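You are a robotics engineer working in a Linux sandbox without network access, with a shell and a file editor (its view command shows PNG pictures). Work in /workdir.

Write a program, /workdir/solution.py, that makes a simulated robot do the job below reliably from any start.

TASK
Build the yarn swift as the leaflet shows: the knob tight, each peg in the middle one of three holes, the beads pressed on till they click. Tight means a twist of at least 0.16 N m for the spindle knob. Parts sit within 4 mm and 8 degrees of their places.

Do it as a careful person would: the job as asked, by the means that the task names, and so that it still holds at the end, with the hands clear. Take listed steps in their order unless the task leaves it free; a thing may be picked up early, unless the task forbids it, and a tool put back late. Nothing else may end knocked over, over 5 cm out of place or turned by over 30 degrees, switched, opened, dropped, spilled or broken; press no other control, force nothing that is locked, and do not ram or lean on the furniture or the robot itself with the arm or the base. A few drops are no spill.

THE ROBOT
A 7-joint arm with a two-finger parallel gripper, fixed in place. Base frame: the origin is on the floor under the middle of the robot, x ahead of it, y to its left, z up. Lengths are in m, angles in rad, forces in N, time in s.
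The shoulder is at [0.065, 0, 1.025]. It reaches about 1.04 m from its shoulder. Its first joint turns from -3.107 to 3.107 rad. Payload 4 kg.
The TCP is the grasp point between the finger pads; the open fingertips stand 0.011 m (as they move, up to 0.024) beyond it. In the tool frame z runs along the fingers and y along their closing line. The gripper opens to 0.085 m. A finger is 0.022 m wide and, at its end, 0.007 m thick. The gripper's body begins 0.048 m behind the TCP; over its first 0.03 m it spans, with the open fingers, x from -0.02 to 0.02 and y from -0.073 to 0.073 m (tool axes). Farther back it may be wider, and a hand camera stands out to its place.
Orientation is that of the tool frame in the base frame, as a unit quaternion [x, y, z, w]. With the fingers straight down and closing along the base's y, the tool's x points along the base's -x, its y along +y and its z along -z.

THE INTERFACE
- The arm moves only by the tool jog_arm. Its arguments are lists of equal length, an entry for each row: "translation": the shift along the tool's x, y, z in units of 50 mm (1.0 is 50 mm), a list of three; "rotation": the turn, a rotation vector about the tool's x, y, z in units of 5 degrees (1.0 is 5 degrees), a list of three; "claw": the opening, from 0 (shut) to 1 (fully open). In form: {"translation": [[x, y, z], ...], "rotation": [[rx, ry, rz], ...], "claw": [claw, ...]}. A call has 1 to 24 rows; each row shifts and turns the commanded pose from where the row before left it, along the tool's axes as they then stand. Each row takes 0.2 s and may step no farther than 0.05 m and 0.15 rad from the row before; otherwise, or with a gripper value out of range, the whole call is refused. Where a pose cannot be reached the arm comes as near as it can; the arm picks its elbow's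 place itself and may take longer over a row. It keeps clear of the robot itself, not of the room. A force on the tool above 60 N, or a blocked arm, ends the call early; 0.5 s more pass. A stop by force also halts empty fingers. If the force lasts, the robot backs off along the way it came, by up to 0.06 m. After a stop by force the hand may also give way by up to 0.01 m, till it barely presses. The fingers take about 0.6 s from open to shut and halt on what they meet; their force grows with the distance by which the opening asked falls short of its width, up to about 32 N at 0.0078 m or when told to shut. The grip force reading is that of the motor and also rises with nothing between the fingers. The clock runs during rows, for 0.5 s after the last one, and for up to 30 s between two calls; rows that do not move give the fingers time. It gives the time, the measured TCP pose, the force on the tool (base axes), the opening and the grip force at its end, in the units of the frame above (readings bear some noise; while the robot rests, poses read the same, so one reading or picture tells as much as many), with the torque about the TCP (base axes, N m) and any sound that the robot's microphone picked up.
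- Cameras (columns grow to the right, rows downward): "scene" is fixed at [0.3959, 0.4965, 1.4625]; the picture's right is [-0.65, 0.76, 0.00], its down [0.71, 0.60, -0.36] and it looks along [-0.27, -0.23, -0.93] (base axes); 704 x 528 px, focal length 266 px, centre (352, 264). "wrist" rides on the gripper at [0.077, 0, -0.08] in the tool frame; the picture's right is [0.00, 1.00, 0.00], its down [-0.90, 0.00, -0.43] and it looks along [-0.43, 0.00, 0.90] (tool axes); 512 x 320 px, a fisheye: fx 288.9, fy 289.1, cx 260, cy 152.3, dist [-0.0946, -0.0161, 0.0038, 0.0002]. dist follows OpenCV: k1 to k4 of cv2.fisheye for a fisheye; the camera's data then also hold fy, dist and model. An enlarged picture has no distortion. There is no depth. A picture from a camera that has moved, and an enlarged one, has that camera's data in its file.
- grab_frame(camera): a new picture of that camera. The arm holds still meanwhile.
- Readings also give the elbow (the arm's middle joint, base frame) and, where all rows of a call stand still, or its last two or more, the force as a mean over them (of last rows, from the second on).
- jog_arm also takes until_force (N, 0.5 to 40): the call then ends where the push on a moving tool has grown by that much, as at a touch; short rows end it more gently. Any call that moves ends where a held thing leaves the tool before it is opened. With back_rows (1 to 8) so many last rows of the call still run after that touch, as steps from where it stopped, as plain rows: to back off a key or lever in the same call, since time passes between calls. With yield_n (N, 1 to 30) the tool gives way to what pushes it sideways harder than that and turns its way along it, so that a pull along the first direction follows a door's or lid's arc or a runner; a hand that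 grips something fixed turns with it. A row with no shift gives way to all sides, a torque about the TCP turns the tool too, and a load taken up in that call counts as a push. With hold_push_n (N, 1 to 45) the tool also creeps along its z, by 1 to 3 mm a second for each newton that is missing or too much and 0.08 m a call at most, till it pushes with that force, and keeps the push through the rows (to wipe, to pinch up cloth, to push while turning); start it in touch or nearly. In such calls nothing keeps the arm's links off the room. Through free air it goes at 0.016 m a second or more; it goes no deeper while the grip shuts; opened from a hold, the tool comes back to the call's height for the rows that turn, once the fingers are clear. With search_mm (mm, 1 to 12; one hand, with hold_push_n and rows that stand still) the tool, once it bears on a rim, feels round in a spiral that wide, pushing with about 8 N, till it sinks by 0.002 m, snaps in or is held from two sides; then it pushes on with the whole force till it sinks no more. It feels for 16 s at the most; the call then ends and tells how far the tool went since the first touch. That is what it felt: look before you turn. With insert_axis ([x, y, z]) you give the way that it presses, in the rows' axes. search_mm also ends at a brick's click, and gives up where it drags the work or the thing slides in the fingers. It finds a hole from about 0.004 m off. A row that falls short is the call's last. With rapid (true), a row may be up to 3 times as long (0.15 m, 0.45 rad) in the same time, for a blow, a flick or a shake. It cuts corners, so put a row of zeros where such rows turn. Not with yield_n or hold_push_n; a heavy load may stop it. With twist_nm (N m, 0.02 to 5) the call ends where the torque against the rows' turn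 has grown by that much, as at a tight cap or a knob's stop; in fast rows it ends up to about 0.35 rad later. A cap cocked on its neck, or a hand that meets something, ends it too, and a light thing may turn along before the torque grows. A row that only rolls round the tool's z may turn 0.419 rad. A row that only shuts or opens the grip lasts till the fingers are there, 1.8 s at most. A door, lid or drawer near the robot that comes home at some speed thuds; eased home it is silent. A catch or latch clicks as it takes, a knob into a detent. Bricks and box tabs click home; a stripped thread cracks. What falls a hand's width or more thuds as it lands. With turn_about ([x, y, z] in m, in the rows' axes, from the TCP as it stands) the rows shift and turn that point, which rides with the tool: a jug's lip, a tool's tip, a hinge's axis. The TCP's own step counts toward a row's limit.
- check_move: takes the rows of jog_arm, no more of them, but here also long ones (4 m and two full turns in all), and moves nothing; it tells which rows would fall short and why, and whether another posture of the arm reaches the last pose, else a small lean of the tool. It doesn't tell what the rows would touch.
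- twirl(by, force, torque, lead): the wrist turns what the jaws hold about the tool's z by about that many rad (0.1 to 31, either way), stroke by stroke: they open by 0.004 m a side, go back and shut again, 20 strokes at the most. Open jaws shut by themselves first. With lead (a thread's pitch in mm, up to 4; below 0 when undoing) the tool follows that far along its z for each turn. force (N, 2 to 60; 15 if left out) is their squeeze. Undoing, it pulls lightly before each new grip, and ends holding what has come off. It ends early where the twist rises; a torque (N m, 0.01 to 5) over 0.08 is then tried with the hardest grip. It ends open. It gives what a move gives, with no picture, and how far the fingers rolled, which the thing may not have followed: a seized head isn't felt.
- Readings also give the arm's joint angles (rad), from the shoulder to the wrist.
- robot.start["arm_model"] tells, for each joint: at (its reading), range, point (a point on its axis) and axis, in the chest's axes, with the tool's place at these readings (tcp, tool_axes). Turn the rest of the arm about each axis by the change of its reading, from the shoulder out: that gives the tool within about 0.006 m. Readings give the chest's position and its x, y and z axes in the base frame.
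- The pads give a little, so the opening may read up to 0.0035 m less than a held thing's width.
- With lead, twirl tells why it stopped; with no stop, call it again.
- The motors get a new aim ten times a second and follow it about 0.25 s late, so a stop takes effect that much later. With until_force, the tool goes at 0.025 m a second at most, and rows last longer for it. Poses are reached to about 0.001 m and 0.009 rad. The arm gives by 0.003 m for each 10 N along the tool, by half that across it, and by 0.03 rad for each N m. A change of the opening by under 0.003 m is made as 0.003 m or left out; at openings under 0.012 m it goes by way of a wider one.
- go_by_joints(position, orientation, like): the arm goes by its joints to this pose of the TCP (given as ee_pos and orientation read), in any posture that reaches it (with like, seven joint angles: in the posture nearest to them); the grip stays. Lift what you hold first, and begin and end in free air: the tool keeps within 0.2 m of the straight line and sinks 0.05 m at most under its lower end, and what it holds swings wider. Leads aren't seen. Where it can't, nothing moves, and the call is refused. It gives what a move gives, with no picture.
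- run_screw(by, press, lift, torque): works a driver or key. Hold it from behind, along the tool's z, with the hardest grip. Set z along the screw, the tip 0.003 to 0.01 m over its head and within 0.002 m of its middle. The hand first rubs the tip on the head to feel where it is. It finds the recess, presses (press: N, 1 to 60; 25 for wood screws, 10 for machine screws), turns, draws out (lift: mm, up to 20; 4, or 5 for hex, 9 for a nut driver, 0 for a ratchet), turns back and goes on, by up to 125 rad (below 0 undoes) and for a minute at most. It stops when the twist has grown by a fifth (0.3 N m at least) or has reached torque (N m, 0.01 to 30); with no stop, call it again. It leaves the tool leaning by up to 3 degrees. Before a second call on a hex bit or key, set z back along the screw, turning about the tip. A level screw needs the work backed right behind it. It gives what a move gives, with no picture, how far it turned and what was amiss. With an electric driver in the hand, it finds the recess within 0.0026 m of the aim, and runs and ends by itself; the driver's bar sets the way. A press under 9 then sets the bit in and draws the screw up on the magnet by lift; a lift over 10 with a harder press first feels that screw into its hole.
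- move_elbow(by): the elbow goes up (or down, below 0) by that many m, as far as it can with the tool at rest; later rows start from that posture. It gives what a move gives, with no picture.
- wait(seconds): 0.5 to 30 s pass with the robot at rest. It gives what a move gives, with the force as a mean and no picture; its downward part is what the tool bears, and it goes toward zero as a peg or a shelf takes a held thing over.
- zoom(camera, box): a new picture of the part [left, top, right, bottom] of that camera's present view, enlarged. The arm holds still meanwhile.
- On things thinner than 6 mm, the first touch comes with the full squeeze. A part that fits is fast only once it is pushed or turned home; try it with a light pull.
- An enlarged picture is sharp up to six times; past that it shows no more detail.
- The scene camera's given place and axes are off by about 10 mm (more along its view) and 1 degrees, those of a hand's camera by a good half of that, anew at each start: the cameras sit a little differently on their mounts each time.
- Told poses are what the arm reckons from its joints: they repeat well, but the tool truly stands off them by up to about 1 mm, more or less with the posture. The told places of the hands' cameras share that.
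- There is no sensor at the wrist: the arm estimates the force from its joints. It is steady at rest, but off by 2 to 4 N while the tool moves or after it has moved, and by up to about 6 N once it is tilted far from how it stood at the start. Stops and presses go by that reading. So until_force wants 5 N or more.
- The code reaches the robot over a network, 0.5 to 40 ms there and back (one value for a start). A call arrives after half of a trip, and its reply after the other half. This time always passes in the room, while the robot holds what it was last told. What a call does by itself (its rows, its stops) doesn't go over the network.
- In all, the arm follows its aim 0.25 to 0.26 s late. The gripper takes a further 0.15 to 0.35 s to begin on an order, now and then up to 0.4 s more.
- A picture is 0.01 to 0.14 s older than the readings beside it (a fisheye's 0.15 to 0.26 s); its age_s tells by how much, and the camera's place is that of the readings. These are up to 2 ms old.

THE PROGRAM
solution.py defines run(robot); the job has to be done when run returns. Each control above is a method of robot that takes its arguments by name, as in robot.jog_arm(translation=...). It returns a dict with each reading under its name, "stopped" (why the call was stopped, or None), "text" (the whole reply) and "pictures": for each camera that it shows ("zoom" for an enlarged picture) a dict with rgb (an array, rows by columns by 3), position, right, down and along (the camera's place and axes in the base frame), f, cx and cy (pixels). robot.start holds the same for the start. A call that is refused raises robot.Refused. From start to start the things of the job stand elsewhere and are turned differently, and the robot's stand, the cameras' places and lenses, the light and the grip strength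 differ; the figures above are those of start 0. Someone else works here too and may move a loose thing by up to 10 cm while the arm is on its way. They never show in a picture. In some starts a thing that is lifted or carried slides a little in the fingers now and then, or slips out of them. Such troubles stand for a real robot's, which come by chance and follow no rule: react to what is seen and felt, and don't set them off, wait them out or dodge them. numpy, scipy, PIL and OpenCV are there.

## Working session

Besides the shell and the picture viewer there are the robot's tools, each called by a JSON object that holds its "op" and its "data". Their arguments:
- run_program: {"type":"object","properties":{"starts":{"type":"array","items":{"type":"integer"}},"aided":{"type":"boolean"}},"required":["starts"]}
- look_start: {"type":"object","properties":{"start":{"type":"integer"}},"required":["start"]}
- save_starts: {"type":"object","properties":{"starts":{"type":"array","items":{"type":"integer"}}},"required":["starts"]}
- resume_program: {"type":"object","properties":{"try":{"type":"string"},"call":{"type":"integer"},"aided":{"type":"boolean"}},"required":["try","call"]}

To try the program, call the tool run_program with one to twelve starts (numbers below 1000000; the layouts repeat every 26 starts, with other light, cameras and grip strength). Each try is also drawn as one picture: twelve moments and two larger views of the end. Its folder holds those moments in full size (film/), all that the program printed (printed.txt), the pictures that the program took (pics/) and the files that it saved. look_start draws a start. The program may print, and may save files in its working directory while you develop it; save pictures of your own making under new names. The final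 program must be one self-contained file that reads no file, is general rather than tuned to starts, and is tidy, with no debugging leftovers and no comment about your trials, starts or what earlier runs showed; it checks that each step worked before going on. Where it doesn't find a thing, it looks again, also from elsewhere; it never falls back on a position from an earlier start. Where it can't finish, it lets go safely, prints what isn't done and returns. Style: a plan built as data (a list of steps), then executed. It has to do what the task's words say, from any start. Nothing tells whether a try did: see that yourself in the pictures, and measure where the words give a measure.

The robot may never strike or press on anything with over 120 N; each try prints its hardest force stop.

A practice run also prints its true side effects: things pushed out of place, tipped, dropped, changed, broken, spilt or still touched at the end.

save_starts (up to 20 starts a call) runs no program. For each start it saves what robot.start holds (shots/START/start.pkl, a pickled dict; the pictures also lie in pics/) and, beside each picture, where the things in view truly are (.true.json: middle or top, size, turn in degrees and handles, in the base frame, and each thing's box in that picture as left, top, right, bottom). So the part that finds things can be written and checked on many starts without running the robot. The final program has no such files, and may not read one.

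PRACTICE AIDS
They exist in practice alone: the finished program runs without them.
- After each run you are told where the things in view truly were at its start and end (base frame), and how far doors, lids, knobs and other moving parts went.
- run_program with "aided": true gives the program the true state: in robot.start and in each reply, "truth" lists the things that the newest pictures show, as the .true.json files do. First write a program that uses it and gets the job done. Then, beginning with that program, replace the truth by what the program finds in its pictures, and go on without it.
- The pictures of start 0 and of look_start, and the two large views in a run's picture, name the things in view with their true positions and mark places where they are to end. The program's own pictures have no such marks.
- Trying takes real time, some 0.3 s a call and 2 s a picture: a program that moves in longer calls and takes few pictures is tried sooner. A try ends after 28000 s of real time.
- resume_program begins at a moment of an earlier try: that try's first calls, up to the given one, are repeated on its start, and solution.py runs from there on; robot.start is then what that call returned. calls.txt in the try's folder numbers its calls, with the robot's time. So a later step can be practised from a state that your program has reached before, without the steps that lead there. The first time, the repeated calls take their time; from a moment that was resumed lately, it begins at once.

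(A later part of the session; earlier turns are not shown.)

```bash
cd /workdir; cat dev/p5.py; cat dev/dbg.py; cat dev/mk.sh dev/st.sh
```

```text
# ---------------------------------------------------------------- planning

CRUISE = TABLE + 0.135      # nothing loose stands this high
TABLETOP = Solid(Pose(TABLE * UP), np.array([2, 2, 0.022]))    # with whatever may lie flat on it
FINGER_PLAY = 0.011         # the fingers open this much wider than a part
PEG_RADIUS = 0.140          # the middle one of an arm's three holes
ARM_HEIGHT = 0.062
ANY_LEAN = (25, 35, 15, 50)
LYING_LEANS = (62, 70, 78)
SURVEY = [(0.44, 25, by) for by in (-45, -15, 15, 45)] + [(0.62, 40, by) for by in (45, 15, -15, -45)]
SECOND_LOOKS = [(0.58, 30, by) for by in range(-48, 49, 16)] + [(0.74, 40, by) for by in range(36, -37, -12)]
CALIBRATION = [(0, 25, 0.28, (0, 0)), (0, 25, 0.15, (0, 0)), (0, 25, 0.17, (0.07, -0.02)),
               (0, 25, 0.17, (-0.07, -0.02)), (0, 42, 0.17, (0, 0)), (65, 20, 0.17, (0, 0)), (130, 8, 0.18, (0, 0)),
               (0, 3, 0.17, (0, 0.02)), (-55, 20, 0.17, (0, 0)), (-110, 8, 0.18, (0, 0))]


def grip(kind, lean):
    """The tool's pose in the frame of a part that it holds with the fingers leaning this much from its axis."""
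    axes = attitude(0, lean)
    inset = min(PAD_HALF_WIDTH, 0.002 / max(np.tan(lean), 1e-3))
    deeper = kind.width / 2 - 7 if lean > 60 * DEG else 0
    corner = np.array([kind.grip[0] + deeper, 0, kind.grip[1]]) * MM - (inset, 0, 0)
    return Pose(corner - axes @ (-PAD_HALF_WIDTH, 0, fingertip(kind.width * MM)), axes)


def spun(pose, period):
    """The poses that look like this one."""
    if pose.tilt > 0.5:
        return [pose]
    period = period or 15 * DEG
    return [pose @ upright(np.zeros(3), by) for by in np.arange(round(2 * np.pi / period)) * period]


def awkwardness(tools, clearance):
    """A cost for working in these poses with this much room; infinite where it can't be done."""
    if clearance < 0.002 or twist(tools[0]) > 136 * DEG or any(overreach(tool) > 0 for tool in tools):
        return np.inf
    strained = least_strain(tools[0])
    if strained > 16:
        return np.inf
    return (twist(tools[0]) / (60 * DEG)) ** 2 + 0.4 * strained + (max(0.0, 0.014 - clearance) / 0.004) ** 2


@dataclass(frozen=True)
class Pick:
    cost: float
    part: Pose          # the part's pose, turned so that its y axis lies along the closing line
    tool: Pose
    way_out: np.ndarray


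def plan_pick(thing, leans, solids, extra=lambda tool, hold: 0.0):
    """The handiest way to take a thing, or None. extra(tool, hold) adds to the cost."""
    kind = thing.kind
    balls = hand_balls(kind.width * MM + FINGER_PLAY)
    solids = [s for s in solids if s.distance(thing.pose.p) < 0.35]
    carried = np.column_stack([Thing(kind, Pose(np.zeros(3))).surface(), np.zeros(len(thing.surface()))])
    picks = []
    for rank, lean in enumerate(np.array(leans if thing.pose.tilt < 0.5 else LYING_LEANS) * DEG):
        hold = grip(kind, lean).inverse()
        for part in spun(thing.pose, kind.period):
            tool = part @ hold.inverse()
            for way_out in [0.06 * UP] + [-0.09 * tool.R[:, 2]] * bool(30 * DEG < lean < 60 * DEG):
                shifts = [k * way_out for k in (0, 0.25, 0.5, 0.75, 1)] + [way_out + k * UP for k in (0.03, 0.06, 0.1)]
                tools = [tool + shift for shift in shifts]
                if np.isfinite(awkwardness(tools[:5], 1.0)):
                    above = [s for s in solids if s.pose.p[2] > thing.top[2]]
                    clearance = min(room(solids, tools, balls).min(),
                                    room(above, [part + shift for shift in shifts], carried).min())
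                    cost = 0.7 * rank + (way_out[2] != 0.06) + awkwardness(tools[:5], clearance) + extra(tool, hold)
                    picks.append(Pick(cost, part, tool, way_out))
    return min((pick for pick in picks if np.isfinite(pick.cost)), key=lambda pick: pick.cost, default=None)


def plan_seat(kind, hold, seat, rise, solids, square=False, shun=()):
    """The handiest turn of a part that is lowered by rise into seat, and its cost; yaws to shun cost more.

    With square, the fingers had best close along or across the seat's x: aslant, they set the cross turning.
    """
    balls = hand_balls(kind.width * MM + FINGER_PLAY)
    solids = [s for s in solids if s.distance(seat.p) < 0.35]
    options = []
    for part in spun(seat, kind.period if kind is not KNOB else 0):
        tools = [(part + k * rise * UP) @ hold.inverse() for k in (0, 0.5, 1)]
        if np.isfinite(awkwardness(tools, 1.0)):
            aslant = square * np.sin(2 * (part.yaw - seat.yaw)) ** 2
            shunned = sum(abs(wrap(part.yaw - yaw)) < 7 * DEG for yaw in shun)
            options.append((awkwardness(tools, room(solids, tools, balls).min()) + 4 * aslant + 3 * shunned, part))
    return min(options, key=lambda option: option[0], default=(np.inf, None))


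def plan_press(bead, solids):
    """The handiest pose in which the shut fingers' lowest edge rests on top of a bead that has this pose."""
    options = []
    for lean in np.array([20, 30, 40]) * DEG:
        axes = attitude(0, lean)
        hold = Pose(BEAD.size[2] * MM * UP - axes @ (-PAD_HALF_WIDTH, 0, fingertip(0)), axes).inverse()
        cost, seat = plan_seat(BEAD, hold, bead, 0.03, solids, square=True)
        options += [(cost + 3 * lean, seat @ hold.inverse())] if np.isfinite(cost) else []
    if not options:
        raise Trouble("the fingers can't get at the bead")
    return min(options, key=lambda option: option[0])[1]


def swift_at(cross):
    """The things of a finished swift whose pale arm has this yaw."""
    ends = [cross.p + PEG_RADIUS * heading(cross.yaw + k * np.pi / 2) for k in range(4)]
    return ([Thing(BASE, cross)]
            + [Thing(DARK_ARM, upright(cross.p + ARM_HEIGHT * UP, cross.yaw + by)) for by in (0, np.pi / 2)]
            + [Thing(kind, Pose(end + z * UP)) for end in ends for kind, z in ((PEG, 0.068), (DISC, 0.084), (BEAD, 0.16))])


def plan_swift(scene):
    """Where the swift is to stand and how its cross is to lie: within reach and clear of what stays."""
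    base, small = scene.of(BASE)[0], scene.loose(BEARING, WASHER, COLLAR, KNOB, DISC, BEAD)
    lasting = scene.solids(base, *small)
    tall = scene.solids(base, *small, *scene.loose(*ARMS))
    shifts = [np.zeros(3)] + [far * heading(k * np.pi / 8) for far in (0.015, 0.03, 0.043, 0.07) for k in range(16)]
    options = []
    for shift in shifts:
        spot = base.pose.p + shift
        rim = spot + 0.076 * heading(np.arange(24) * np.pi / 12) + 0.004 * UP
        if shift.any() and distance_to(lasting, rim).min() < 0.006:
            continue
        cost = 3 * shift.any() + 30 * norm(shift) + 20 * (norm(shift) > 0.05)
        cost += sum(norm(thing.pose.p - spot) < 0.105 for thing in small) * shift.any()
        cost += 3000 * overreach(upright(spot + 0.112 * UP) @ grip(KNOB, 0))
        for yaw in bearing(spot) - np.arange(0, 90, 5) * DEG:
            cross = upright(spot, yaw)
            clearance = distance_to(tall, np.vstack([arm.surface() for arm in swift_at(cross)[1:3]])).min()
            beside = np.abs(cross.into(np.array([thing.pose.p for thing in small]))[:, :2])
            covered = ((beside.min(1) < 0.055) & (beside.max(1) < 0.24)).sum()
            options.append((cost + covered + (max(0.0, 0.04 - clearance) / 0.008) ** 2
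                            + 3 * (wrap(yaw - bearing(spot) + np.pi / 4)) ** 2, cross))
    return min(options, key=lambda option: option[0])[1]


def plan_turn(cross, angle, solids):
    """The handiest grip on an end of the cross for turning it by this angle."""
    balls = hand_balls(CROSS.width * MM + FINGER_PLAY)

    def cost(tool):
        tools = [about(cross.p, k * angle) @ tool + rise * UP for k in (0, 0.5, 1) for rise in (0, 0.03, 0.06)]
        return awkwardness(tools, room(solids, tools, balls).min())

    arms = spun(cross + ARM_HEIGHT * UP, CROSS.period)
    tool = min((arm @ grip(CROSS, lean * DEG) for arm in arms for lean in (25, 40)), key=cost)
    if not np.isfinite(cost(tool)):
        raise Trouble("the fingers can't get at the cross")
    return tool


def plan_spot(scene, thing, solids):
    """The nearest free place on the table where a thing is easy to take again; for an arm, where it lay."""
    if thing.kind in ARMS:
        return thing.pose
    spots = GRID[::8, ::8][shrunk(grown(scene.table, 0.004), 0.06)[::8, ::8]]
    spots = spots[(radius(spots) > 0.42) & (radius(spots) < 0.68)]
    gaps = np.minimum(distance_to(solids, spots), distance_to(solids, spots + 0.07 * UP) - 0.03)
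    costs = norm(spots - thing.pose.p) + 20 * np.maximum(0, thing.kind.size[0] / 2 * MM + 0.04 - gaps)
    if not len(spots) or gaps[costs.argmin()] < thing.kind.size[0] / 2 * MM + 0.012:
        raise Trouble("there is no free place on the table")
    return upright(at_height(spots[costs.argmin()], TABLE), thing.pose.yaw)


def plan_route(hand, goal, balls, solids):
    """A clear way for the tool: straight there if that is short, else up, round the shoulder and down."""
    start = hand.pose
    ends = room(solids, [start, goal], balls)
    lowest = [(tool.out(balls[:, :3])[:, 2] - balls[:, 3]).min() for tool in (start, goal)]
    if min(lowest) > CRUISE or norm(flat(goal.p - start.p)) < 0.08:
        path = swing(start, goal, hand.angles)
        if room(solids, path, balls).min() > np.clip(ends.min() - 0.002, 0.004, 0.015):
            return path
    level = max(tool.p[2] + max(0.0, CRUISE - low) for tool, low in zip((start, goal), lowest))
    routes = []
    for farthest in (1.0, 0.68, 0.58, 0.48):
        for z in level + np.arange(5) * 0.03:
            a, b = (within_reach(Pose(at_height(tool.p, z), tool.R), farthest) for tool in (start, goal))
            rise, fall = (highest_above(tool, z) for tool in (start, goal))
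            legs = (straight(start, rise, 0.015) + straight(rise, a), swing(a, b, hand.angles),
                    straight(b, fall) + straight(fall, goal, 0.015))
            needs = (np.clip(ends[0] - 0.002, -0.01, 0.005), 0.02, np.clip(ends[1] - 0.002, -0.01, 0.005))
            spare = min(room(solids, leg, balls).min() - need for leg, need in zip(legs, needs))
            routes.append((spare, sum(legs, [])))
            if spare > 0:
                return routes[-1][1]
    spare, route = max(routes, key=lambda option: option[0])
    if spare < -0.006:
        raise Trouble("there is no clear way")
    return route


def plan_postures(angles, route):
    """The smoothest and least strained postures along a route, from these joint angles on."""
    costs, paths = np.zeros(1), angles[None, None]
    for tool in route:
        options = postures(tool)
        totals = costs + 4 * ((options[:, None] - paths[:, -1]) ** 2).sum(-1)
        costs = totals.min(1) + strain(options) * (3 if tool is route[-1] else 0.3)
        paths = np.concatenate([paths[totals.argmin(1)], options[:, None]], 1)
    return paths[costs.argmin(), 1:]


def plan_hop(hand, route, slack):
    """How many poses of a route one move by the joints can cover within their slack, and its last posture."""
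    path = plan_postures(hand.angles, route)
    corners = np.array([(0, 0, 0), (0.08, 0, -0.1), (0, 0.07, 0), (0, -0.07, 0)])
    marks = np.array([tool.out(corners) for tool in (hand.pose, *route)])
    for count in range(len(route), 0, -1):
        angles = np.linspace(hand.angles, path[count - 1], 2 * count + 1)
        _, end, axes = links(angles)
        misses = end[:, None] + (corners + WRIST_TO_TCP * UP) @ axes.transpose(0, 2, 1)
        misses -= (marks[np.arange(2 * count + 1) // 2] + marks[np.arange(1, 2 * count + 2) // 2]) / 2
        misses -= np.linspace(misses[0], misses[-1], len(misses))
        if (np.all(norm(misses[1:]).max(1) < np.repeat(slack[:count], 2)) and np.ptp(angles, axis=0).max() < 1.5
                and strain(angles).max() < strain(np.vstack([hand.angles, path[:count]])).max() + 5):
            return count, path[count - 1]
    return 0, None


def highest_above(tool, z):
    """The pose raised toward this height as far as the arm reaches."""
    while z > tool.p[2] and stretch(Pose(at_height(tool.p, z), tool.R)) > WRIST_REACH[1] + 0.008:
        z -= 0.005
    return Pose(at_height(tool.p, z), tool.R)



# ---- dev only
import pickle as _pk, os as _os
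np.set_printoptions(precision=2, suppress=True, linewidth=170)
_LOG = {'n': 0, 'verbose': False}
_m = View.match
def _match(self, kind, pose, reach, others=(), give=(5,5,0,0,0,0), yaws=(0,), axes=np.eye(3)):
    r = _m(self, kind, pose, reach, others, give, yaws, axes)
    if not hasattr(self, 'no'):
        _LOG['n'] += 1; self.no = _LOG['n']; self.calls = []; self.over = self.rgb.copy()
    pl = lambda q: (q.p, q.R)
    self.calls.append(dict(kind=kind.name, pose=pl(pose), reach=reach, others=[(pl(s.pose), s.half, s.round) for s in others], give=give, yaws=yaws, axes=axes, out=pl(r.pose), q=r.quality))
    if _LOG.get('save', True):
        P, _ = self.outline(kind, r.pose, others)
        for u in (self.pixels(r.pose.out(P)) if len(P) else []):
            cv2.circle(self.over, tuple(np.round(u).astype(int).tolist()), 1, (255, 0, 255) if r.quality > .5 else (255, 255, 0), -1)
        im = self.over.copy(); cv2.putText(im, str(self.no), (4, 20), 0, .7, (0, 255, 0), 2)
        cv2.imwrite('v%03d.jpg' % self.no, im[..., ::-1])
        _pk.dump(dict(picture={k: v for k, v in self.picture.items() if k != 'rgb'}, png=cv2.imencode('.png', self.rgb)[1], camera=pl(self.camera), fingers=self.fingers, calls=self.calls), open('v%03d.pkl' % self.no, 'wb'))
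    if not _LOG.get('quiet'):
        print('   v%d %s q%.2f n%d at' % (self.no, kind.name, r.quality, r.count), (r.pose.p - TABLE*UP) / MM, 'd', (r.pose.p - pose.p) / MM, 'rot', Rotation.from_matrix(r.pose.R @ pose.R.T).as_rotvec() / DEG)
    return r
View.match = _match
_n = Hand.note
def _note(self, reply):
    ok = _n(self, reply)
    extra = {k: v for k, v in reply.items() if k not in ('truth','pictures','text','stopped','time_s','ee_pos','orientation','ft_force','moment','width','grip_force','joint angles','elbow','chest position','chest axes','arm_model','mean force','stops so far') and not k.startswith(('joints allow','stopped in','taken','hardest press'))}
    if _LOG['verbose'] or not ok or extra:
        print('   t%.1f' % reply['time_s'], (self.pose.p - TABLE*UP) / MM, 'F', self.force, 'w%.1f' % (self.width / MM), 'el', (np.array(reply['elbow'])*1000).astype(int), 'q', np.round(reply['joint angles'], 1), (reply['stopped'] or '')[:70], extra or '')
    return ok
Hand.note = _note
def tru(robot, name, r=None):
    return [t for t in (r or robot.start)['truth'] if t['name'] == name]
def report(robot, *names):
    T = robot.grab_frame(camera='scene')['truth']
    for t in T:
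        if t['name'] in names: print('   TRUE', t['name'], t['centre'], t['foot_top_z'], 'yaw', t['yaw'], 'tilt', t['tilt'])
_TRUTH = []
_n2 = Hand.note
def _note2(self, reply):
    for t in reply.get('truth', []) or []:
        _TRUTH[:] = [u for u in _TRUTH if not (u['name'] == t['name'] and norm(np.subtract(u['centre'], t['centre'])) < .005)] + [t]
    return _n2(self, reply)
Hand.note = _note2
_co = Builder.attempt
def _carry(self, step):
    print('== %s  t=%.0f' % (step.title, self.hand.reply['time_s']))
    _save(self)
    r = _co(self, step)
    if step.action is Builder.calibrate:
        print('   mount', self.eye.mount.p / MM, turn_between(np.eye(3), self.eye.mount.R) / MM)
    if step.action in (Builder.find_parts, Builder.make_room):
        for t in self.scene.things: print('   THING', t.kind.name, t.pose.p / MM, '%.1f' % (t.pose.yaw / DEG))
        _pk.dump([(t.kind.name, t.pose.p, t.pose.R) for t in self.scene.things], open('things_%s.pkl' % step.action.__name__, 'wb'))
    if step.title == _LOG.get('until'): raise Lost('dev stop')
    return r
Builder.attempt = _carry
_run = run
def run(robot):
    import sys, traceback, io
    class Tee:
        def __init__(s): s.f = open('log.txt', 'w')
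        def write(s, x): s.f.write(x); s.f.flush()
        def flush(s): pass
    out, sys.stdout = sys.stdout, Tee()
    try: _run(robot)
    except Exception: traceback.print_exc(file=sys.stdout)
    sys.stdout = out
    L = open('log.txt').read().splitlines()
    print('\n'.join([l[:150] for l in L if not l.startswith(('  ', '==', 'Not done'))][-8:]))
_lg = Builder.let_go
def _let_go(self, pose, clear_of):
    k = self.scene.held.kind
    T = [t for t in self.hand.reply.get('truth', []) or _LAST if t['name'] == k.name]
    if T and k in (PEG, DISC, BEAD):
        t = min(T, key=lambda t: norm(np.subtract(t['centre'], self.part.p)))
        print('   DROP', k.name, 'true z', t['centre'][2], 'tilt', t['tilt'], 'est %.1f' % ((self.part.p[2] - pose.p[2]) / MM), [u['tilt'] for u in (self.hand.reply.get('truth', []) or _LAST) if 'arm' in u['name']])
    return _lg(self, pose, clear_of)
Builder.let_go = _let_go
_LAST = []
_tk = Eye.wide
def _wide(self):
    self.hand.rest()
    r = self.hand.robot.grab_frame(camera="wrist")
    _LAST[:] = r.get('truth', []) or []
    return self.taken(r["pictures"]["wrist"])
Eye.wide = _wide

def _save(b):
    pl = lambda q: q and (q.p, q.R)
    T = b.scene.things; ix = lambda t: next((i for i, u in enumerate(T) if u is t), None)
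    _pk.dump(dict(mount=pl(b.eye.mount), axes=pl(b.eye.axes), lens={k: v for k, v in b.eye.lens.items() if k != 'rgb'},
                  things=[(t.kind.name, pl(t.pose), t.fitted) for t in T], held=ix(b.scene.held), hold=pl(b.hold),
                  leaflet=[(pl(s.pose), s.half) for s in b.scene.leaflet], table=np.packbits(b.scene.table), bearing=b.table_bearing,
                  planned=pl(b.planned), cross=pl(b.cross), done={s.title: ix(t) for s, t in b.done.items()},
                  opening=b.hand.opening, holding=b.hand.holding, aim=pl(b.hand.aim)), open('state_%04d.pkl' % round(b.hand.reply['time_s']), 'wb'))
_bi = Builder.__init__
def _init(b, robot):
    if 'state' not in _LOG: return _bi(b, robot)
    d = _pk.load(open(_LOG['state'], 'rb')); P = lambda q: q and Pose(*q)
    robot.start['pictures'] = robot.grab_frame(camera='wrist')['pictures']
    _bi(b, robot)
    b.eye.mount, b.eye.axes = P(d['mount']), P(d['axes'])
    K = {k.name: k for k in KINDS}
    T = b.scene.things = [Thing(K[n], P(p), f) for n, p, f in d['things']]
    b.scene.held = None if d['held'] is None else T[d['held']]
    b.scene.leaflet = [Solid(P(p), h) for p, h in d['leaflet']]
    b.scene.table = np.unpackbits(d['table'])[:b.scene.table.size].reshape(b.scene.table.shape) > 0
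    b.table_bearing, b.planned, b.cross, b.hold = d['bearing'], P(d['planned']), P(d['cross']), P(d['hold'])
    b.done = {s: (None if d['done'][s.title] is None else T[d['done'][s.title]]) for s in PLAN if s.title in d['done']}
    b.hand.opening, b.hand.holding, b.hand.aim = d['opening'], d['holding'], P(d['aim'])
    if 'hook' in _LOG: _LOG['hook'](b)
Builder.__init__ = _init
#!/bin/bash
# usage: mk.sh [extra python line]
cd /workdir; cat dev/p1.py dev/p2.py dev/p3.py dev/p4.py dev/p5.py dev/p6.py dev/dbg.py > solution.py; echo "$1" >> solution.py; python3 -c "import ast;ast.parse(open('solution.py').read())"; python3 -m pyflakes solution.py 2>/dev/null | head
#!/bin/bash
# usage: st.sh RUN  -> short story of each start
cd /workdir; for d in runs/$1_start*; do echo "#### $d: $(grep '^==' $d/log.txt | tail -1)"; grep -v '^  \|^==\|^Not done' $d/log.txt | cut -c1-130 | uniq -c | head -${2:-12}; grep -c "out of reach\|blocked\|leant" $d/log.txt | sed 's/^/   reach-or-block lines: /'; done
```

```bash
cd /workdir; sed -n 1,360p dev/p6.py
```

```text
# ---------------------------------------------------------------- the work

ATTEMPTS = 8
KNOB_TWIST = 0.3            # N m; well over the 0.16 that count as tight
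KNOB_TURNS = 3.5            # a knob that is tight sooner than this sits cocked on its thread
HARDEST_PRESS = 42.0        # N
HEIGHT_BLUR = 0.003         # a picture from above doesn't tell smaller changes of height
SEARCHES = ((10, 2.5), (20, 2.5), (20, 4), (24, 2.5))   # the push (N) and the spiral's width (mm)
SMALL = (BEARING, WASHER, COLLAR, KNOB, DISC, BEAD)


@dataclass(frozen=True)
class Step:
    title: str
    action: Callable
    kind: Kind = None
    depth: float = 0.0      # mm that the part goes down from where it meets its spindle, hole or peg
    end: int = None         # the end of the cross, counted round from the pale arm's; None for the spindle
    finish: Callable = None


class Builder:
    """Carries out the steps of the plan."""

    def __init__(self, robot):
        self.robot = robot
        self.hand = Hand(robot)
        self.eye = Eye(self.hand)
        self.scene = Scene(self.eye)
        self.table_bearing = bearing(self.hand.pose.p)
        self.planned = None     # the pose that the swift is to have, with x along the pale arm
        self.cross = None       # the pose that it has
        self.done = {}          # the finished steps, with the things that they fitted
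        self.hold = None        # the held part's pose in the tool's frame
        self.tried = []         # the attitudes of this step's earlier grips
        self.jammed = []        # the yaws at which this step's part didn't go on

    def attempt(self, step):
        if self.scene.held and not self.hand.holding:
            self.look_after_slip()
        self.done[step] = step.action(self, step)
        self.tried, self.jammed = [], []

    # Moving about

    @property
    def part(self):
        """The pose of the held part."""
        return self.hand.pose @ self.hold

    def in_hand(self):
        return Thing(self.scene.held.kind, self.part).solids() if self.scene.held else []

    def hiding(self, thing):
        return self.scene.solids(thing) + self.in_hand()

    def balls(self):
        balls = hand_balls(max(self.hand.width, self.hand.opening))
        if not self.scene.held:
            return balls
        points = Thing(self.scene.held.kind, self.hold).surface()
        return np.vstack([balls, np.column_stack([points, np.zeros(len(points))])])

    def travel(self, goal):
        """Goes through free air, by the joints wherever their way keeps close to the route."""
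        hand, balls, solids = self.hand, self.balls(), self.scene.solids()
        hand.aim = hand.pose
        route = plan_route(hand, goal, balls, solids)
        while route:
            slack = np.clip(0.4 * room([*solids, TABLETOP], route, balls), 0.003, 0.015)
            count, angles = plan_hop(hand, route, slack)
            if not (hand.hop(route[count - 1], angles) if count else hand.follow(route[:2])):
                hand.shift(0.02 * UP, 0.005)
                raise Trouble("the hand met something on its way")
            route = route[count or 2:]
        if norm(hand.pose.p - goal.p) > 0.008 or norm(turn_between(hand.pose.R, goal.R)) > 0.05:
            hand.settle(goal, within=3 * MM)

    def open_wide(self):
        """Gets empty fingers out of the camera's way."""
        if not self.scene.held and self.hand.opening < FULL_OPENING:
            self.hand.set_opening(FULL_OPENING)

    def look_from(self, distance, lean, angle, charting=False):
        """Looks down on the table from this distance from the shoulder."""
        camera = at_height(SHOULDER + distance * heading(angle), TABLE + 0.38)
        self.travel(within_reach(self.eye.tool_for(camera, angle, lean * DEG, 0)))
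        self.open_wide()
        self.scene.notice(charting)

    def look_over(self, point):
        distance = np.clip(radius(point) - 0.02, 0.36, 0.66)
        self.look_from(distance, np.interp(radius(point), (0.5, 0.85), (25, 45)), bearing(point))

    def look_after_slip(self):
        self.scene.forget(self.scene.held)
        self.scene.held = None
        self.hand.rest(2)
        self.look_over(self.hand.pose.p)

    # Getting ready

    def find_table(self, step):
        picture = self.robot.start["pictures"]["scene"]
        chart = Map(View(picture, told_pose(picture)), reach=1.2)
        points = chart.points[chart.bare & (np.abs(radius(chart.points) - 0.6) < 0.25)]
        if len(points):
            self.table_bearing = bearing(points.mean(0))

    def survey(self):
        self.scene = Scene(self.eye)
        way = 1 if bearing(self.hand.pose.p) < self.table_bearing else -1
        for distance, lean, by in SURVEY:
            self.look_from(distance, lean, self.table_bearing + way * by * DEG, charting=True)

    def search(self, found):
        """Looks from one place after the other till found() holds."""
        for distance, lean, by in SECOND_LOOKS + SURVEY:
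            if found():
                return True
            self.look_from(distance, lean, self.table_bearing + by * DEG)
        return found()

    def calibrate(self, step):
        """Finds how the camera really sits, by viewing a disc from all round."""
        self.survey()
        if not self.search(lambda: self.scene.of(DISC)):
            raise Lost("no disc is to be seen")
        solids, balls = self.scene.solids(), hand_balls(FULL_OPENING)

        def stands(disc):
            tools = [self.eye.tool_for(disc.top, bearing(disc.top) + by * DEG, lean * DEG, distance, aside)
                     for by, lean, distance, aside in CALIBRATION]
            return [tool for tool, free in zip(tools, room(solids, tools, balls))
                    if free > 0.022 and not overreach(tool) and least_strain(tool) < 5]

        disc = max(self.scene.of(DISC), key=lambda disc: len(stands(disc)) - abs(radius(disc.top) - 0.58))
        sightings, pose = [], disc.pose
        for tool in stands(disc):
            self.travel(tool)
            view = self.eye.look(disc.top, 0.045)
            match = max((view.match(DISC, pose + rise * UP, 0.025, give=(5, 5, 8, 0, 0, 0))
                         for rise in (0, 0.006, -0.006)), key=lambda match: match.quality)
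            if match.quality > 0.6:
                pose = match.pose
                sightings.append((view.camera, Thing(DISC, match.pose).top))
        if len(sightings) < 6:
            raise Trouble("too few views of the disc")
        self.eye.calibrate(sightings)

    def find_parts(self, step):
        self.survey()
        if not self.search(lambda: not self.scene.missing()):
            raise Lost("not found: " + ", ".join(kind.name for kind in self.scene.missing()))

    def make_room(self, step):
        """Slides the base within reach and takes away the parts over which the cross would stand."""
        if self.scene.held:
            self.put_aside()
        base = self.find(BASE)
        self.planned = self.planned or plan_swift(self.scene)
        shift = flat(self.planned.p - base.pose.p)
        for thing in self.scene.loose(*SMALL):
            sweep = base.pose.p + np.linspace(0, 1, 5)[:, None] * shift
            crowded = norm(shift) > 0.008 and norm(thing.pose.p - sweep).min() < 0.082 + thing.kind.size[0] / 2 * MM
            later = swift_at(self.planned)[:{BEARING: 1, WASHER: 1, COLLAR: 3, KNOB: 3}.get(thing.kind)]
            pick = plan_pick(thing, thing.kind.leans[:2], self.scene.solids(thing, base) + solids_of(later))
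            if thing in self.scene.things and (crowded or pick is None or pick.cost > 4 or pick.way_out[:2].any()):
                self.take(thing, ANY_LEAN)
                self.put_aside()
        if norm(shift) > 0.008:
            self.grasp(base, BASE.leans)
            self.hand.shift(flat(self.planned.p - self.part.p) + 0.0025 * UP, 0.002, still=2)
            self.hand.shift(-0.0025 * UP, still=1)
            self.let_go(upright(at_height(self.part.p, TABLE)), TABLE)
        self.cross = upright(base.pose.p, self.planned.yaw)

    # Taking and putting down

    def obstacles(self, thing):
        return self.scene.solids(thing, *self.scene.of(RACK)[:thing.kind is PEG])

    def find(self, kind):
        """The handiest loose thing of this kind; if none is known, looks under the hand and then all over the table."""
        if not self.scene.loose(kind):
            self.look_over(self.hand.pose.p)
            if not self.search(lambda: self.scene.loose(kind)):
                raise Lost(f"the {kind.name} is nowhere to be seen")

        def cost(thing):
            pick = plan_pick(thing, kind.leans[:2], self.obstacles(thing))
            return (pick.cost if pick else 1000) + radius(thing.pose.p)

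        return min(self.scene.loose(kind), key=cost)

    def grasp(self, thing, leans, use=lambda hold: 0.0):
        """Shuts the fingers on a thing and gives the way out. use(hold) is the cost of what is to be done with it."""
        kind, hand = thing.kind, self.hand

        def plan():
            def extra(tool, hold):
                return use(hold) + 2 * sum(norm(turn_between(tool.R, axes)) < 0.3 for axes in self.tried)

            pick = plan_pick(thing, leans, self.obstacles(thing), extra)
            if pick is None:
                self.uncover(thing)
                raise Trouble(f"the fingers couldn't get at the {kind.name}")
            return pick

        pick = plan()
        yaw, lean = yaw_and_lean(pick.tool.R)
        self.travel(within_reach(self.eye.tool_for(at_height(thing.pose.p, TABLE), yaw, max(lean, 15 * DEG), 0.32)))
        self.open_wide()
        self.scene.notice()
        if thing not in self.scene.things:
            raise Trouble(f"the {kind.name} has been moved")
        pick = plan()
        self.tried.append(pick.tool.R)
        hand.set_opening(kind.width * MM + FINGER_PLAY)
        self.travel(pick.tool + pick.way_out)
        view = self.eye.look([thing.pose.p, thing.top], min(0.11, kind.size[0] / 2 * MM + 0.02))
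        match = sight(view, kind, thing.pose, 0.014, self.scene.solids(thing))
        if match.quality < 0.4:
            self.scene.forget(thing)
            self.look_over(thing.pose.p)
            raise Trouble(f"the {kind.name} isn't where it was")
        change = match.pose @ thing.pose.inverse()
        moved, thing.pose = norm(match.pose.p - thing.pose.p) > 0.02, match.pose
        if moved:
            raise Trouble(f"the {kind.name} has been moved")
        self.pinch(kind, change @ pick.tool, pick.way_out)
        self.scene.held, self.hold = thing, hand.pose.inverse() @ change @ pick.part
        self.hold = self.hold + (0, -self.hold.p[1], 0)
        return pick.way_out

    def pinch(self, kind, tool, way_out):
        """Goes in to this pose and shuts the fingers; backs out unless they then hold a part of this kind."""
        hand = self.hand
        hand.settle(tool + 0.7 * way_out, within=1.2 * MM)
        reached = self.approach(tool)
        if reached:
            hand.settle(tool, within=0.8 * MM)
            hand.set_opening(0)
        if not reached or abs(hand.width - kind.width * MM) > 0.003:
            hand.set_opening(kind.width * MM + FINGER_PLAY)
            hand.line(tool + way_out, 0.008)
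            raise Trouble(f"the fingers missed the {kind.name}")
        hand.holding = hand.width

    def take(self, thing, leans, use=lambda hold: 0.0):
        way_out = self.grasp(thing, leans, use)
        self.hand.shift(way_out * (1 if way_out[:2].any() else 0.55), 0.006)

    def uncover(self, thing):
        """Makes room for the fingers round a thing: turns the cross away from it, or takes a neighbour aside."""
        swift = [other for other in self.scene.things if other.fitted]
        rest = self.scene.solids(thing, *swift)
        for angle in np.array([0, 10, -10, 20, -20, 30, -30, 45, -45] if self.crossed() else []) * DEG:
            angle += wrap(self.planned.yaw - self.cross.yaw, np.pi / 2)
            turned = [Thing(other.kind, about(self.cross.p, angle) @ other.pose) for other in swift]
            clear = distance_to(rest, np.vstack([other.surface() for other in turned[1:]])).min() > 0.005
            if abs(angle) > 4 * DEG and clear and plan_pick(thing, thing.kind.leans, rest + solids_of(turned)):
                return self.turn_cross(angle)
        for other in sorted(self.scene.loose(*SMALL), key=lambda other: norm(other.pose.p - thing.pose.p)):
            if other is not thing and distance_to(thing.solids(), other.pose.p) < 0.07:
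                if plan_pick(other, ANY_LEAN, self.obstacles(other)):
                    self.take(other, ANY_LEAN)
                    return self.put_aside()
        self.scene.forget(thing)
        self.look_over(thing.pose.p)

    def approach(self, tool):
        """Goes to this pose with care; False if something is in the way."""
        for _ in range(3):
            before = self.hand.pose.p
            if self.hand.line(tool, 0.004, until_force=9) or norm(self.hand.pose.p - tool.p) < 2.5 * MM:
                return True
            if norm(self.hand.pose.p - before) < 2 * MM:
                break
        return False

    def lower(self, seat, beyond):
        """Lowers the held part till it bears or is this far beyond seat. Gives its height over seat."""
        for _ in range(3):
            before = self.part.p[2]
            way = (self.hand.aim @ self.hold).p[2] - seat.p[2] + beyond
            if way < 0.5 * MM or self.hand.shift(-way * UP, 0.0025, until_force=9) or before - self.part.p[2] < 1.5 * MM:
                break
        return self.part.p[2] - seat.p[2]

    def release(self, kind, clear_of):
        """Opens the fingers round a part of this kind and lifts them over this height."""
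        hand = self.hand
        hand.set_opening(kind.width * MM + FINGER_PLAY)
        hand.line(highest_above(hand.pose, max(hand.pose.p[2] + 0.05, clear_of + 0.04)), 0.008)

    def let_go(self, pose, clear_of):
        """Releases the held part, which then has this pose."""
        thing, self.scene.held = self.scene.held, None
        thing.pose = pose
        self.release(thing.kind, max(clear_of, thing.top[2]))
        return thing

    def put_aside(self):
        thing = self.scene.held
        later = solids_of(swift_at(self.planned)) if self.planned else []
        place = plan_spot(self.scene, thing, self.scene.solids() + later)
        seat = plan_seat(thing.kind, self.hold, place, 0.035, self.scene.solids())[1]
        if seat is None:
            raise Trouble(f"the {thing.kind.name} can't be put down")
        self.travel((seat + 0.033 * UP) @ self.hold.inverse())
        self.lower(seat, beyond=0.002)
        self.let_go(Pose(at_height(self.part.p, TABLE), seat.R), TABLE)

    # Keeping track of the swift, whose arms turn at the lightest touch

    def crossed(self):
        return any(arm.fitted for arm in self.scene.of(DARK_ARM))

    def landmark(self):
        """The outline that shows best where the swift is, and its pose."""
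        for kind, arm in ((CROSS, DARK_ARM), (PALE_ARM, PALE_ARM)):
            if any(thing.fitted for thing in self.scene.of(arm)):
                return kind, self.cross + ARM_HEIGHT * UP
        return BASE, self.cross

    def move_swift(self, change):
        """Takes note that the base, with all that is on it, has made this move."""
        for thing in self.scene.things:
            if thing.fitted or thing.kind is BASE:
                thing.pose = change @ thing.pose
        self.cross = change @ self.cross

    def measure_swift(self, view, reach=0.004):
        """Finds how the swift has shifted, by up to reach, and how its arms have turned. False if it doesn't show."""
        kind, pose = self.landmark()
        for half in np.minimum([2 * DEG, np.pi], kind.period / 2):
            yaws = np.linspace(-half, half, 2 * round(half / (1.6 * DEG)) + 1)
            match = view.match(kind, pose, reach, self.in_hand(), give=(1, 1, 0, 0, 0, 3 * (half > 0)), yaws=yaws)
            if match.quality > 0.5:
                break
        if match.quality > 0.35:
            self.move_swift(match.pose @ pose.inverse())
        return match.quality > 0.35

    def watch_arms(self):
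        """Waits till the arms, if any are on, stand still. Gives the angle by which they had turned."""
        first = self.cross.yaw
        for _ in range(10 * (self.landmark()[0] is not BASE)):
            last = self.cross.yaw
            if not self.measure_swift(self.eye.wide()):
                self.find_swift()
                return np.pi
            if abs(wrap(self.cross.yaw - last)) < 0.3 * DEG:
                break
        return abs(wrap(self.cross.yaw - first))

    def find_swift(self):
        """Looks from high up for where the swift stands and how its arms lie."""
        for by in np.array([0, 40, -40]) * DEG:
```

```bash
cd /workdir; sed -n 360,700p dev/p6.py
```

```text
        for by in np.array([0, 40, -40]) * DEG:
            self.travel(within_reach(self.eye.tool_for(self.cross.p, bearing(self.cross.p) + by, 20 * DEG, 0.45)))
            view = self.eye.look(self.cross.p, 0.25)
            if self.measure_swift(view) or self.measure_swift(view, 0.11):
                return
        raise Lost("the swift is nowhere to be seen")

    def turn_cross(self, angle):
        """Takes the cross by an end and turns it."""
        hand, goal = self.hand, self.cross.yaw + angle
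        arms = [arm for kind in ARMS for arm in self.scene.of(kind)]
        hand.set_opening(CROSS.width * MM + FINGER_PLAY)
        for _ in range(3):
            self.travel(plan_turn(self.cross, wrap(goal - self.cross.yaw), self.scene.solids(*arms)) + 0.06 * UP)
            if self.watch_arms() < 2 * DEG:
                break
        angle = wrap(goal - self.cross.yaw)
        self.pinch(CROSS, plan_turn(self.cross, angle, self.scene.solids(*arms)), 0.06 * UP)
        turns = np.linspace(0, angle, 2 + int(abs(angle) / (1.5 * DEG)))[1:]
        hand.follow([about(self.cross.p, by) @ hand.aim for by in turns], still=3)
        self.move_swift(about(self.cross.p, angle))
        self.release(CROSS, TABLE)
        self.watch_arms()

    # Fitting

    def fitted(self, kind, end):
        return next(thing for step, thing in self.done.items() if step.kind is kind and step.end == end)

    def carrier(self, step):
        """The thing that takes this step's part, and where the part first meets it, in that thing's frame."""
        if step.end is None:
            return self.scene.of(BASE)[0], BASE.size[2] * MM * UP
        if step.kind is not PEG:
            return self.fitted(PEG, step.end), PEG.size[2] * MM * UP
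        arm = self.scene.of(ARMS[step.end % 2])[0]
        holes = [np.array([way * PEG_RADIUS, 0, arm.kind.size[2] * MM]) for way in (-1, 1)]
        return arm, max(holes, key=lambda hole: arm.pose.R @ hole @ heading(self.cross.yaw + step.end * np.pi / 2))

    def place(self, step):
        """The part's pose when it is home."""
        carrier, mouth = self.carrier(step)
        return upright(carrier.pose.out(mouth) - step.depth * MM * UP, self.cross.yaw + (step.kind is DARK_ARM) * np.pi / 2)

    def seat(self, step, hold):
        """The cost of getting the part home in this hold, and its pose there, turned to suit."""
        place, carrier = self.place(step), self.carrier(step)[0]
        beside = [thing for thing in self.scene.things if thing is carrier or thing.fitted and
                  (thing.kind in ARMS or norm(flat(thing.pose.p - place.p)) < 0.02)]
        return plan_seat(step.kind, hold, place, step.depth * MM + 0.004, self.scene.solids(*beside),
                         square=step.end is not None, shun=self.jammed)

    def fetch(self, step):
        if not any(base.fitted or norm(base.pose.p - self.planned.p) < 0.015 for base in self.scene.of(BASE)):
            self.make_room(step)
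        if self.scene.held and (self.scene.held.kind is not step.kind or self.seat(step, self.hold)[1] is None):
            self.put_aside()
        if self.scene.held:
            return
        astray = wrap(self.planned.yaw - self.cross.yaw, np.pi / 2)
        if self.crossed() and abs(astray) > 15 * DEG and not self.tried:
            self.tried.append(self.hand.pose.R)
            self.turn_cross(astray)
        thing, costs = self.find(step.kind), {}

        def use(hold):
            if hold.p.tobytes() not in costs:
                costs[hold.p.tobytes()] = min(self.seat(step, hold)[0], 100)
            return costs[hold.p.tobytes()]

        if step.kind is KNOB and not plan_pick(thing, KNOB.leans, self.obstacles(thing)):
            self.take(thing, ANY_LEAN)
            self.put_aside()
        self.take(thing, step.kind.leans, use)

    def measure_hold(self, view):
        """Finds how the part sits in the fingers, where it may have slid or tipped."""
        kind, part = self.scene.held.kind, self.part
        give = (5, 2, 3, 1, 1 if kind in (BEAD, KNOB) else 5, 8 if kind is KNOB else 2 * (kind.period > 0))
        best = view.match(kind, part, 0.006, give=give, axes=part.R)
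        pinch = Pose(self.hand.pose.out([0, 0, fingertip(self.hand.width) - 0.006]), part.R)
        for tip, drop in ((0, 0), (0, 6), (12, 0), (-12, 0), (25, 0), (-25, 0)):
            if best.quality > 0.6:
                break
            start = pinch @ Pose(-drop * MM * UP, turn([0, tip * DEG, 0])) @ pinch.inverse() @ part
            match = view.match(kind, start, 0.014, give=give, axes=part.R)
            best = match if match.quality > best.quality + 0.08 else best
        if best.quality < 0.35:
            self.put_aside()
            raise Trouble(f"the {kind.name} doesn't sit well in the fingers")
        rise = best.pose.p[2] - part.p[2]
        self.hold = self.hand.pose.inverse() @ (best.pose + -rise * (abs(rise) < HEIGHT_BLUR) * UP)

    def measure_carrier(self, view, carrier):
        """Finds exactly where a fitted thing is, and with it the rest."""
        kind = PEG_TOP if carrier.kind is PEG else carrier.kind
        turns = kind.period > 0
        match = max((view.match(kind, carrier.pose, reach, self.hiding(carrier), give=(5, 5, 0, 0, 0, 4 * turns))
                     for reach in (0.004, 0.012)), key=lambda match: match.quality)
        if match.quality < 0.4 + 15 * norm(match.pose.p - carrier.pose.p):
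            self.inspect()
            raise Trouble("the swift isn't where it was")
        if carrier.kind is BASE:
            self.move_swift(Pose(match.pose.p - self.cross.p))
        elif turns:
            self.move_swift(match.pose @ carrier.pose.inverse())
        carrier.pose = match.pose

    def stand_by(self, step):
        """Holds the part beside its place, where the camera sees both. Gives the part's pose when it is home."""
        kind, seat = step.kind, self.seat(step, self.hold)[1]
        if seat is None:
            raise Trouble(f"the {kind.name}'s place is out of reach")
        mouth = seat.p + step.depth * MM * UP + 0.008 * heading(np.arange(8) * np.pi / 4)
        aside = 0.03 + kind.size[1] / 2 * MM
        stands = []
        for rank, way in enumerate([-seat.R[:, 0], seat.R[:, 1], -seat.R[:, 1], seat.R[:, 0]]):
            part = seat + ((step.depth + 20) * MM * UP + aside * way)
            tool = part @ self.hold.inverse()
            shown = self.eye.foresee(tool).shows(mouth, others=Thing(kind, part).solids()).mean()
            clearance = room(self.scene.solids(), [tool], self.balls())[0]
            stands.append((0.1 * rank - 2 * shown + 200 * overreach(tool) + 200 * max(0, 0.012 - clearance), tool))
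        self.travel(min(stands, key=lambda stand: stand[0])[1])
        return seat

    def aim(self, step):
        """Sees the held part and its place in one picture, and sets the part just over it. Gives its seat."""
        kind = step.kind
        for _ in range(3):
            yaw = self.stand_by(step).yaw - self.cross.yaw
            if step.end is None and kind is not DARK_ARM or self.watch_arms() < 3 * DEG:
                break
        carrier, mouth = self.carrier(step)
        ends = [self.part.p, self.part.out(kind.size[2] * MM * UP)]
        view = self.eye.look([carrier.pose.out(mouth), *ends], 0.07 if step.end is None else 0.04)
        self.measure_hold(view)
        if kind is DARK_ARM:
            self.measure_carrier(view, self.scene.of(PALE_ARM)[0])
        self.measure_carrier(view, carrier)
        seat = upright(self.place(step).p, self.cross.yaw + yaw)
        over = (seat + (step.depth + 4) * MM * UP) @ self.hold.inverse()
        self.hand.line(over + 0.008 * UP, 0.012)
        self.hand.settle(over, self.hold.p)
        return seat

    def back_out(self, step, seat, why):
        """Lifts the held part off its place again and gives up this attempt."""
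        self.hand.shift(max(0.0, seat.p[2] + (step.depth + 12) * MM - self.part.p[2]) * UP, 0.002)
        raise Trouble(f"the {step.kind.name} {why}")

    def insert(self, step, seat, beyond=0.001, home=0.004):
        """Lowers the part till it is within home of its seat.

        One that bears on the spindle is felt round for its way, unless it is a ring that may yet go on at another yaw.
        """
        hand, gap = self.hand, self.lower(seat, beyond)
        for push, width in SEARCHES if step.end is None and (step.kind.period or len(self.jammed) > 2) else []:
            if gap > home:
                hand.follow([], still=4, hold_push_n=push, search_mm=width, insert_axis=(-UP @ hand.pose.R).tolist())
                hand.aim = hand.pose
                gap = self.lower(seat, beyond)
        if gap > home:
            self.jammed.append(seat.yaw)
            self.back_out(step, seat, "doesn't go on")

    def set_on_cross(self, step, seat):
        """Brings the part to its seat without a drop or a load, either of which can shake pegs out of the cross."""
        self.insert(step, seat, beyond=-0.5 * MM)
        for _ in range(3):
            short = seat.p[2] + 0.5 * MM - self.part.p[2]
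            if abs(short) > 0.6 * MM:
                self.hand.shift(short * UP, 0.001, still=2)
        self.measure_swift(self.eye.wide())
        if norm(flat(self.place(step).p - self.part.p)) > 0.005:
            self.back_out(step, seat, "has gone past its place")

    def press_on(self, step):
        """Presses a bead home with the shut fingertips; a hard press aims inward, or the base would tip."""
        hand, bead = self.hand, self.fitted(BEAD, step.end)
        self.open_wide()
        for _ in range(3):
            planned = upright(bead.pose.p, self.cross.yaw)
            tool = plan_press(planned, self.scene.solids(bead))
            self.travel(tool + 0.03 * UP)
            if self.watch_arms() < 3 * DEG:
                break
        self.measure_carrier(self.eye.look([bead.pose.p, bead.top], 0.03), bead)
        tool = tool + (bead.pose.p - planned.p)
        hand.set_opening(0)
        hand.line(tool + 0.008 * UP, 0.008)
        hand.settle(tool + 0.003 * UP)
        over, unloaded, inward = hand.aim, hand.force[2], heading(self.cross.yaw + (step.end + 2) * np.pi / 2)
        hand.heard = ""
        while not hand.heard and hand.force[2] < unloaded + HARDEST_PRESS and hand.pose.p[2] > tool.p[2] - 0.014:
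            if not hand.shift(0.002 * (0.4 * (hand.force[2] > unloaded + 13) * inward - UP), still=2):
                break
        clicked = bool(hand.heard) and hand.pose.p[2] > tool.p[2] - 0.014
        hand.line(over, 0.001)
        hand.line(tool + 0.03 * UP, 0.008)
        if not clicked:
            raise Trouble("the bead doesn't click")
        return bead

    def twirl(self, by, torque):
        """Turns the knob; gives the angle and whether the twist has reached torque."""
        hand = self.hand
        hand.holding = 0.0
        hand.note(self.robot.twirl(by=by, force=15, torque=torque, lead=float(np.sign(by))))
        hand.aim = hand.pose
        return abs(hand.reply.get("fingers rolled", 0.0)), "rose to the torque" in (hand.reply["stopped"] or "")

    def screw_on(self, step, seat):
        self.insert(step, seat, home=0.0095)
        rolled = 0.0
        for _ in range(8):
            angle, tight = self.twirl(20, KNOB_TWIST)
            rolled += angle
            if tight and rolled > KNOB_TURNS * 2 * np.pi:
                return
            if tight:
                rolled -= self.twirl(-rolled - np.pi, 2 * KNOB_TWIST)[0]
        raise Lost("the knob doesn't get tight")

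    def fit(self, step):
        self.fetch(step)
        seat = self.aim(step)
        step.finish(self, step, seat)
        seat = upright(self.place(step).p, seat.yaw)
        thing = self.let_go(seat, seat.p[2] + step.depth * MM)
        thing.fitted = self.scene.of(BASE)[0].fitted = True
        self.watch_arms()
        if not self.sees(thing):
            self.scene.forget(thing)
            raise Trouble(f"the {step.kind.name} isn't in its place")
        return thing

    def sees(self, thing):
        """Whether a fitted part sits in its place, as seen from here or else from other sides."""
        kind = thing.kind
        for by in (None, 0, 50, -50):
            if by is not None:
                yaw = bearing(thing.top) + by * DEG
                self.travel(within_reach(self.eye.tool_for(thing.top, yaw, 35 * DEG, 0.24, (0, -0.05))))
                self.watch_arms()
            if len(self.eye.foresee(self.hand.pose).outline(kind, thing.pose, self.hiding(thing))[0]) < kind.telling:
                continue
            view = self.eye.look([thing.pose.p, thing.top], min(0.1, kind.size[0] / 2 * MM + 0.02))
            match = view.match(kind, thing.pose, 0.005, self.hiding(thing), give=(3, 3, 5, 1, 1, 8 * (kind.period > 0)),
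                               yaws=np.array([0, 12, -12] if kind is KNOB else [0]) * DEG)
            if match.quality > 0.5 and abs(match.pose.p[2] - thing.pose.p[2]) < 0.007:
                return True
        return False

    def inspect(self, step=None):
        """Looks the swift over; the steps whose parts have come off its arms are to be done again."""
        self.find_swift()
        ends = {thing: earlier.end for earlier, thing in self.done.items() if earlier.end is not None}
        capped = [end for thing, end in ends.items() if thing.kind is BEAD]
        gone = [thing for thing, end in ends.items() if not (thing.kind is PEG and end in capped or self.sees(thing))]
        for thing in gone:
            self.scene.forget(thing)
        self.done = {earlier: thing for earlier, thing in self.done.items() if thing not in gone}
        if gone:
            raise Trouble("come off: " + ", ".join(thing.kind.name for thing in gone))

    def withdraw(self, step=None):
        """Puts down what the fingers hold and takes the hand up and away from the work."""
        if self.scene.held and self.hand.holding:
            self.put_aside()
        self.scene.held = None
        away = at_height(SHOULDER + 0.42 * heading(self.table_bearing), TABLE + 0.32)
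        self.travel(Pose(away, attitude(self.table_bearing, 10 * DEG)))

    def give_up(self):
        try:
            self.withdraw()
        except (Trouble, self.robot.Refused):
            self.hand.set_opening(self.hand.width + FINGER_PLAY)


def solids_of(things):
    return [solid for thing in things for solid in thing.solids()]


def fitting(title, kind, depth, finish, end=None):
    return Step(title, Builder.fit, kind, depth, end, finish)


PLAN = [
    Step("find the table", Builder.find_table),
    Step("calibrate the hand camera", Builder.calibrate),
    Step("find the parts", Builder.find_parts),
    Step("make room round the base", Builder.make_room),
    fitting("ball bearing on the spindle", BEARING, 66, Builder.insert),
    fitting("thrust washer on the bearing", WASHER, 55, Builder.insert),
    fitting("pale arm, notch up", PALE_ARM, 46, Builder.insert),
    fitting("dark arm across it, notch down", DARK_ARM, 46, Builder.insert),
    fitting("brass collar on the arms", COLLAR, 24, Builder.insert),
    fitting("knob, screwed tight", KNOB, 11.5, Builder.screw_on),
    *[fitting(f"peg {end + 1} in its middle hole", PEG, 17.2, Builder.set_on_cross, end) for end in range(4)],
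    Step("check the pegs", Builder.inspect),
    *[fitting(f"disc {end + 1} over its peg", DISC, 83.8, Builder.set_on_cross, end) for end in range(4)],
    *[step for end in range(4) for step in (
        fitting(f"bead {end + 1} on its peg", BEAD, 8, Builder.set_on_cross, end),
        Step(f"bead {end + 1} pressed till it clicks", Builder.press_on, end=end))],
    Step("check the discs and beads", Builder.inspect),
    Step("hand clear", Builder.withdraw),
]


def run(robot):
    builder, failures = Builder(robot), Counter()
    while to_do := [step for step in PLAN if step not in builder.done]:
        step = to_do[0]
        try:
            builder.attempt(step)
        except (Trouble, robot.Refused) as trouble:
            print(f"{step.title}: {trouble}")
            failures[step] += 1
            if isinstance(trouble, Lost) or failures[step] >= ATTEMPTS:
                print("Not done: " + "; ".join(later.title for later in PLAN[:-1] if later not in builder.done))
                return builder.give_up()
    print("The yarn swift is built.")
```

```bash
cd /workdir; dev/mk.sh "_LOG['verbose']=True"; mkdir -p dev/bak/c6; cp dev/p[1-6].py dev/dbg.py dev/bak/c6/
```

```text
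(no output)
```

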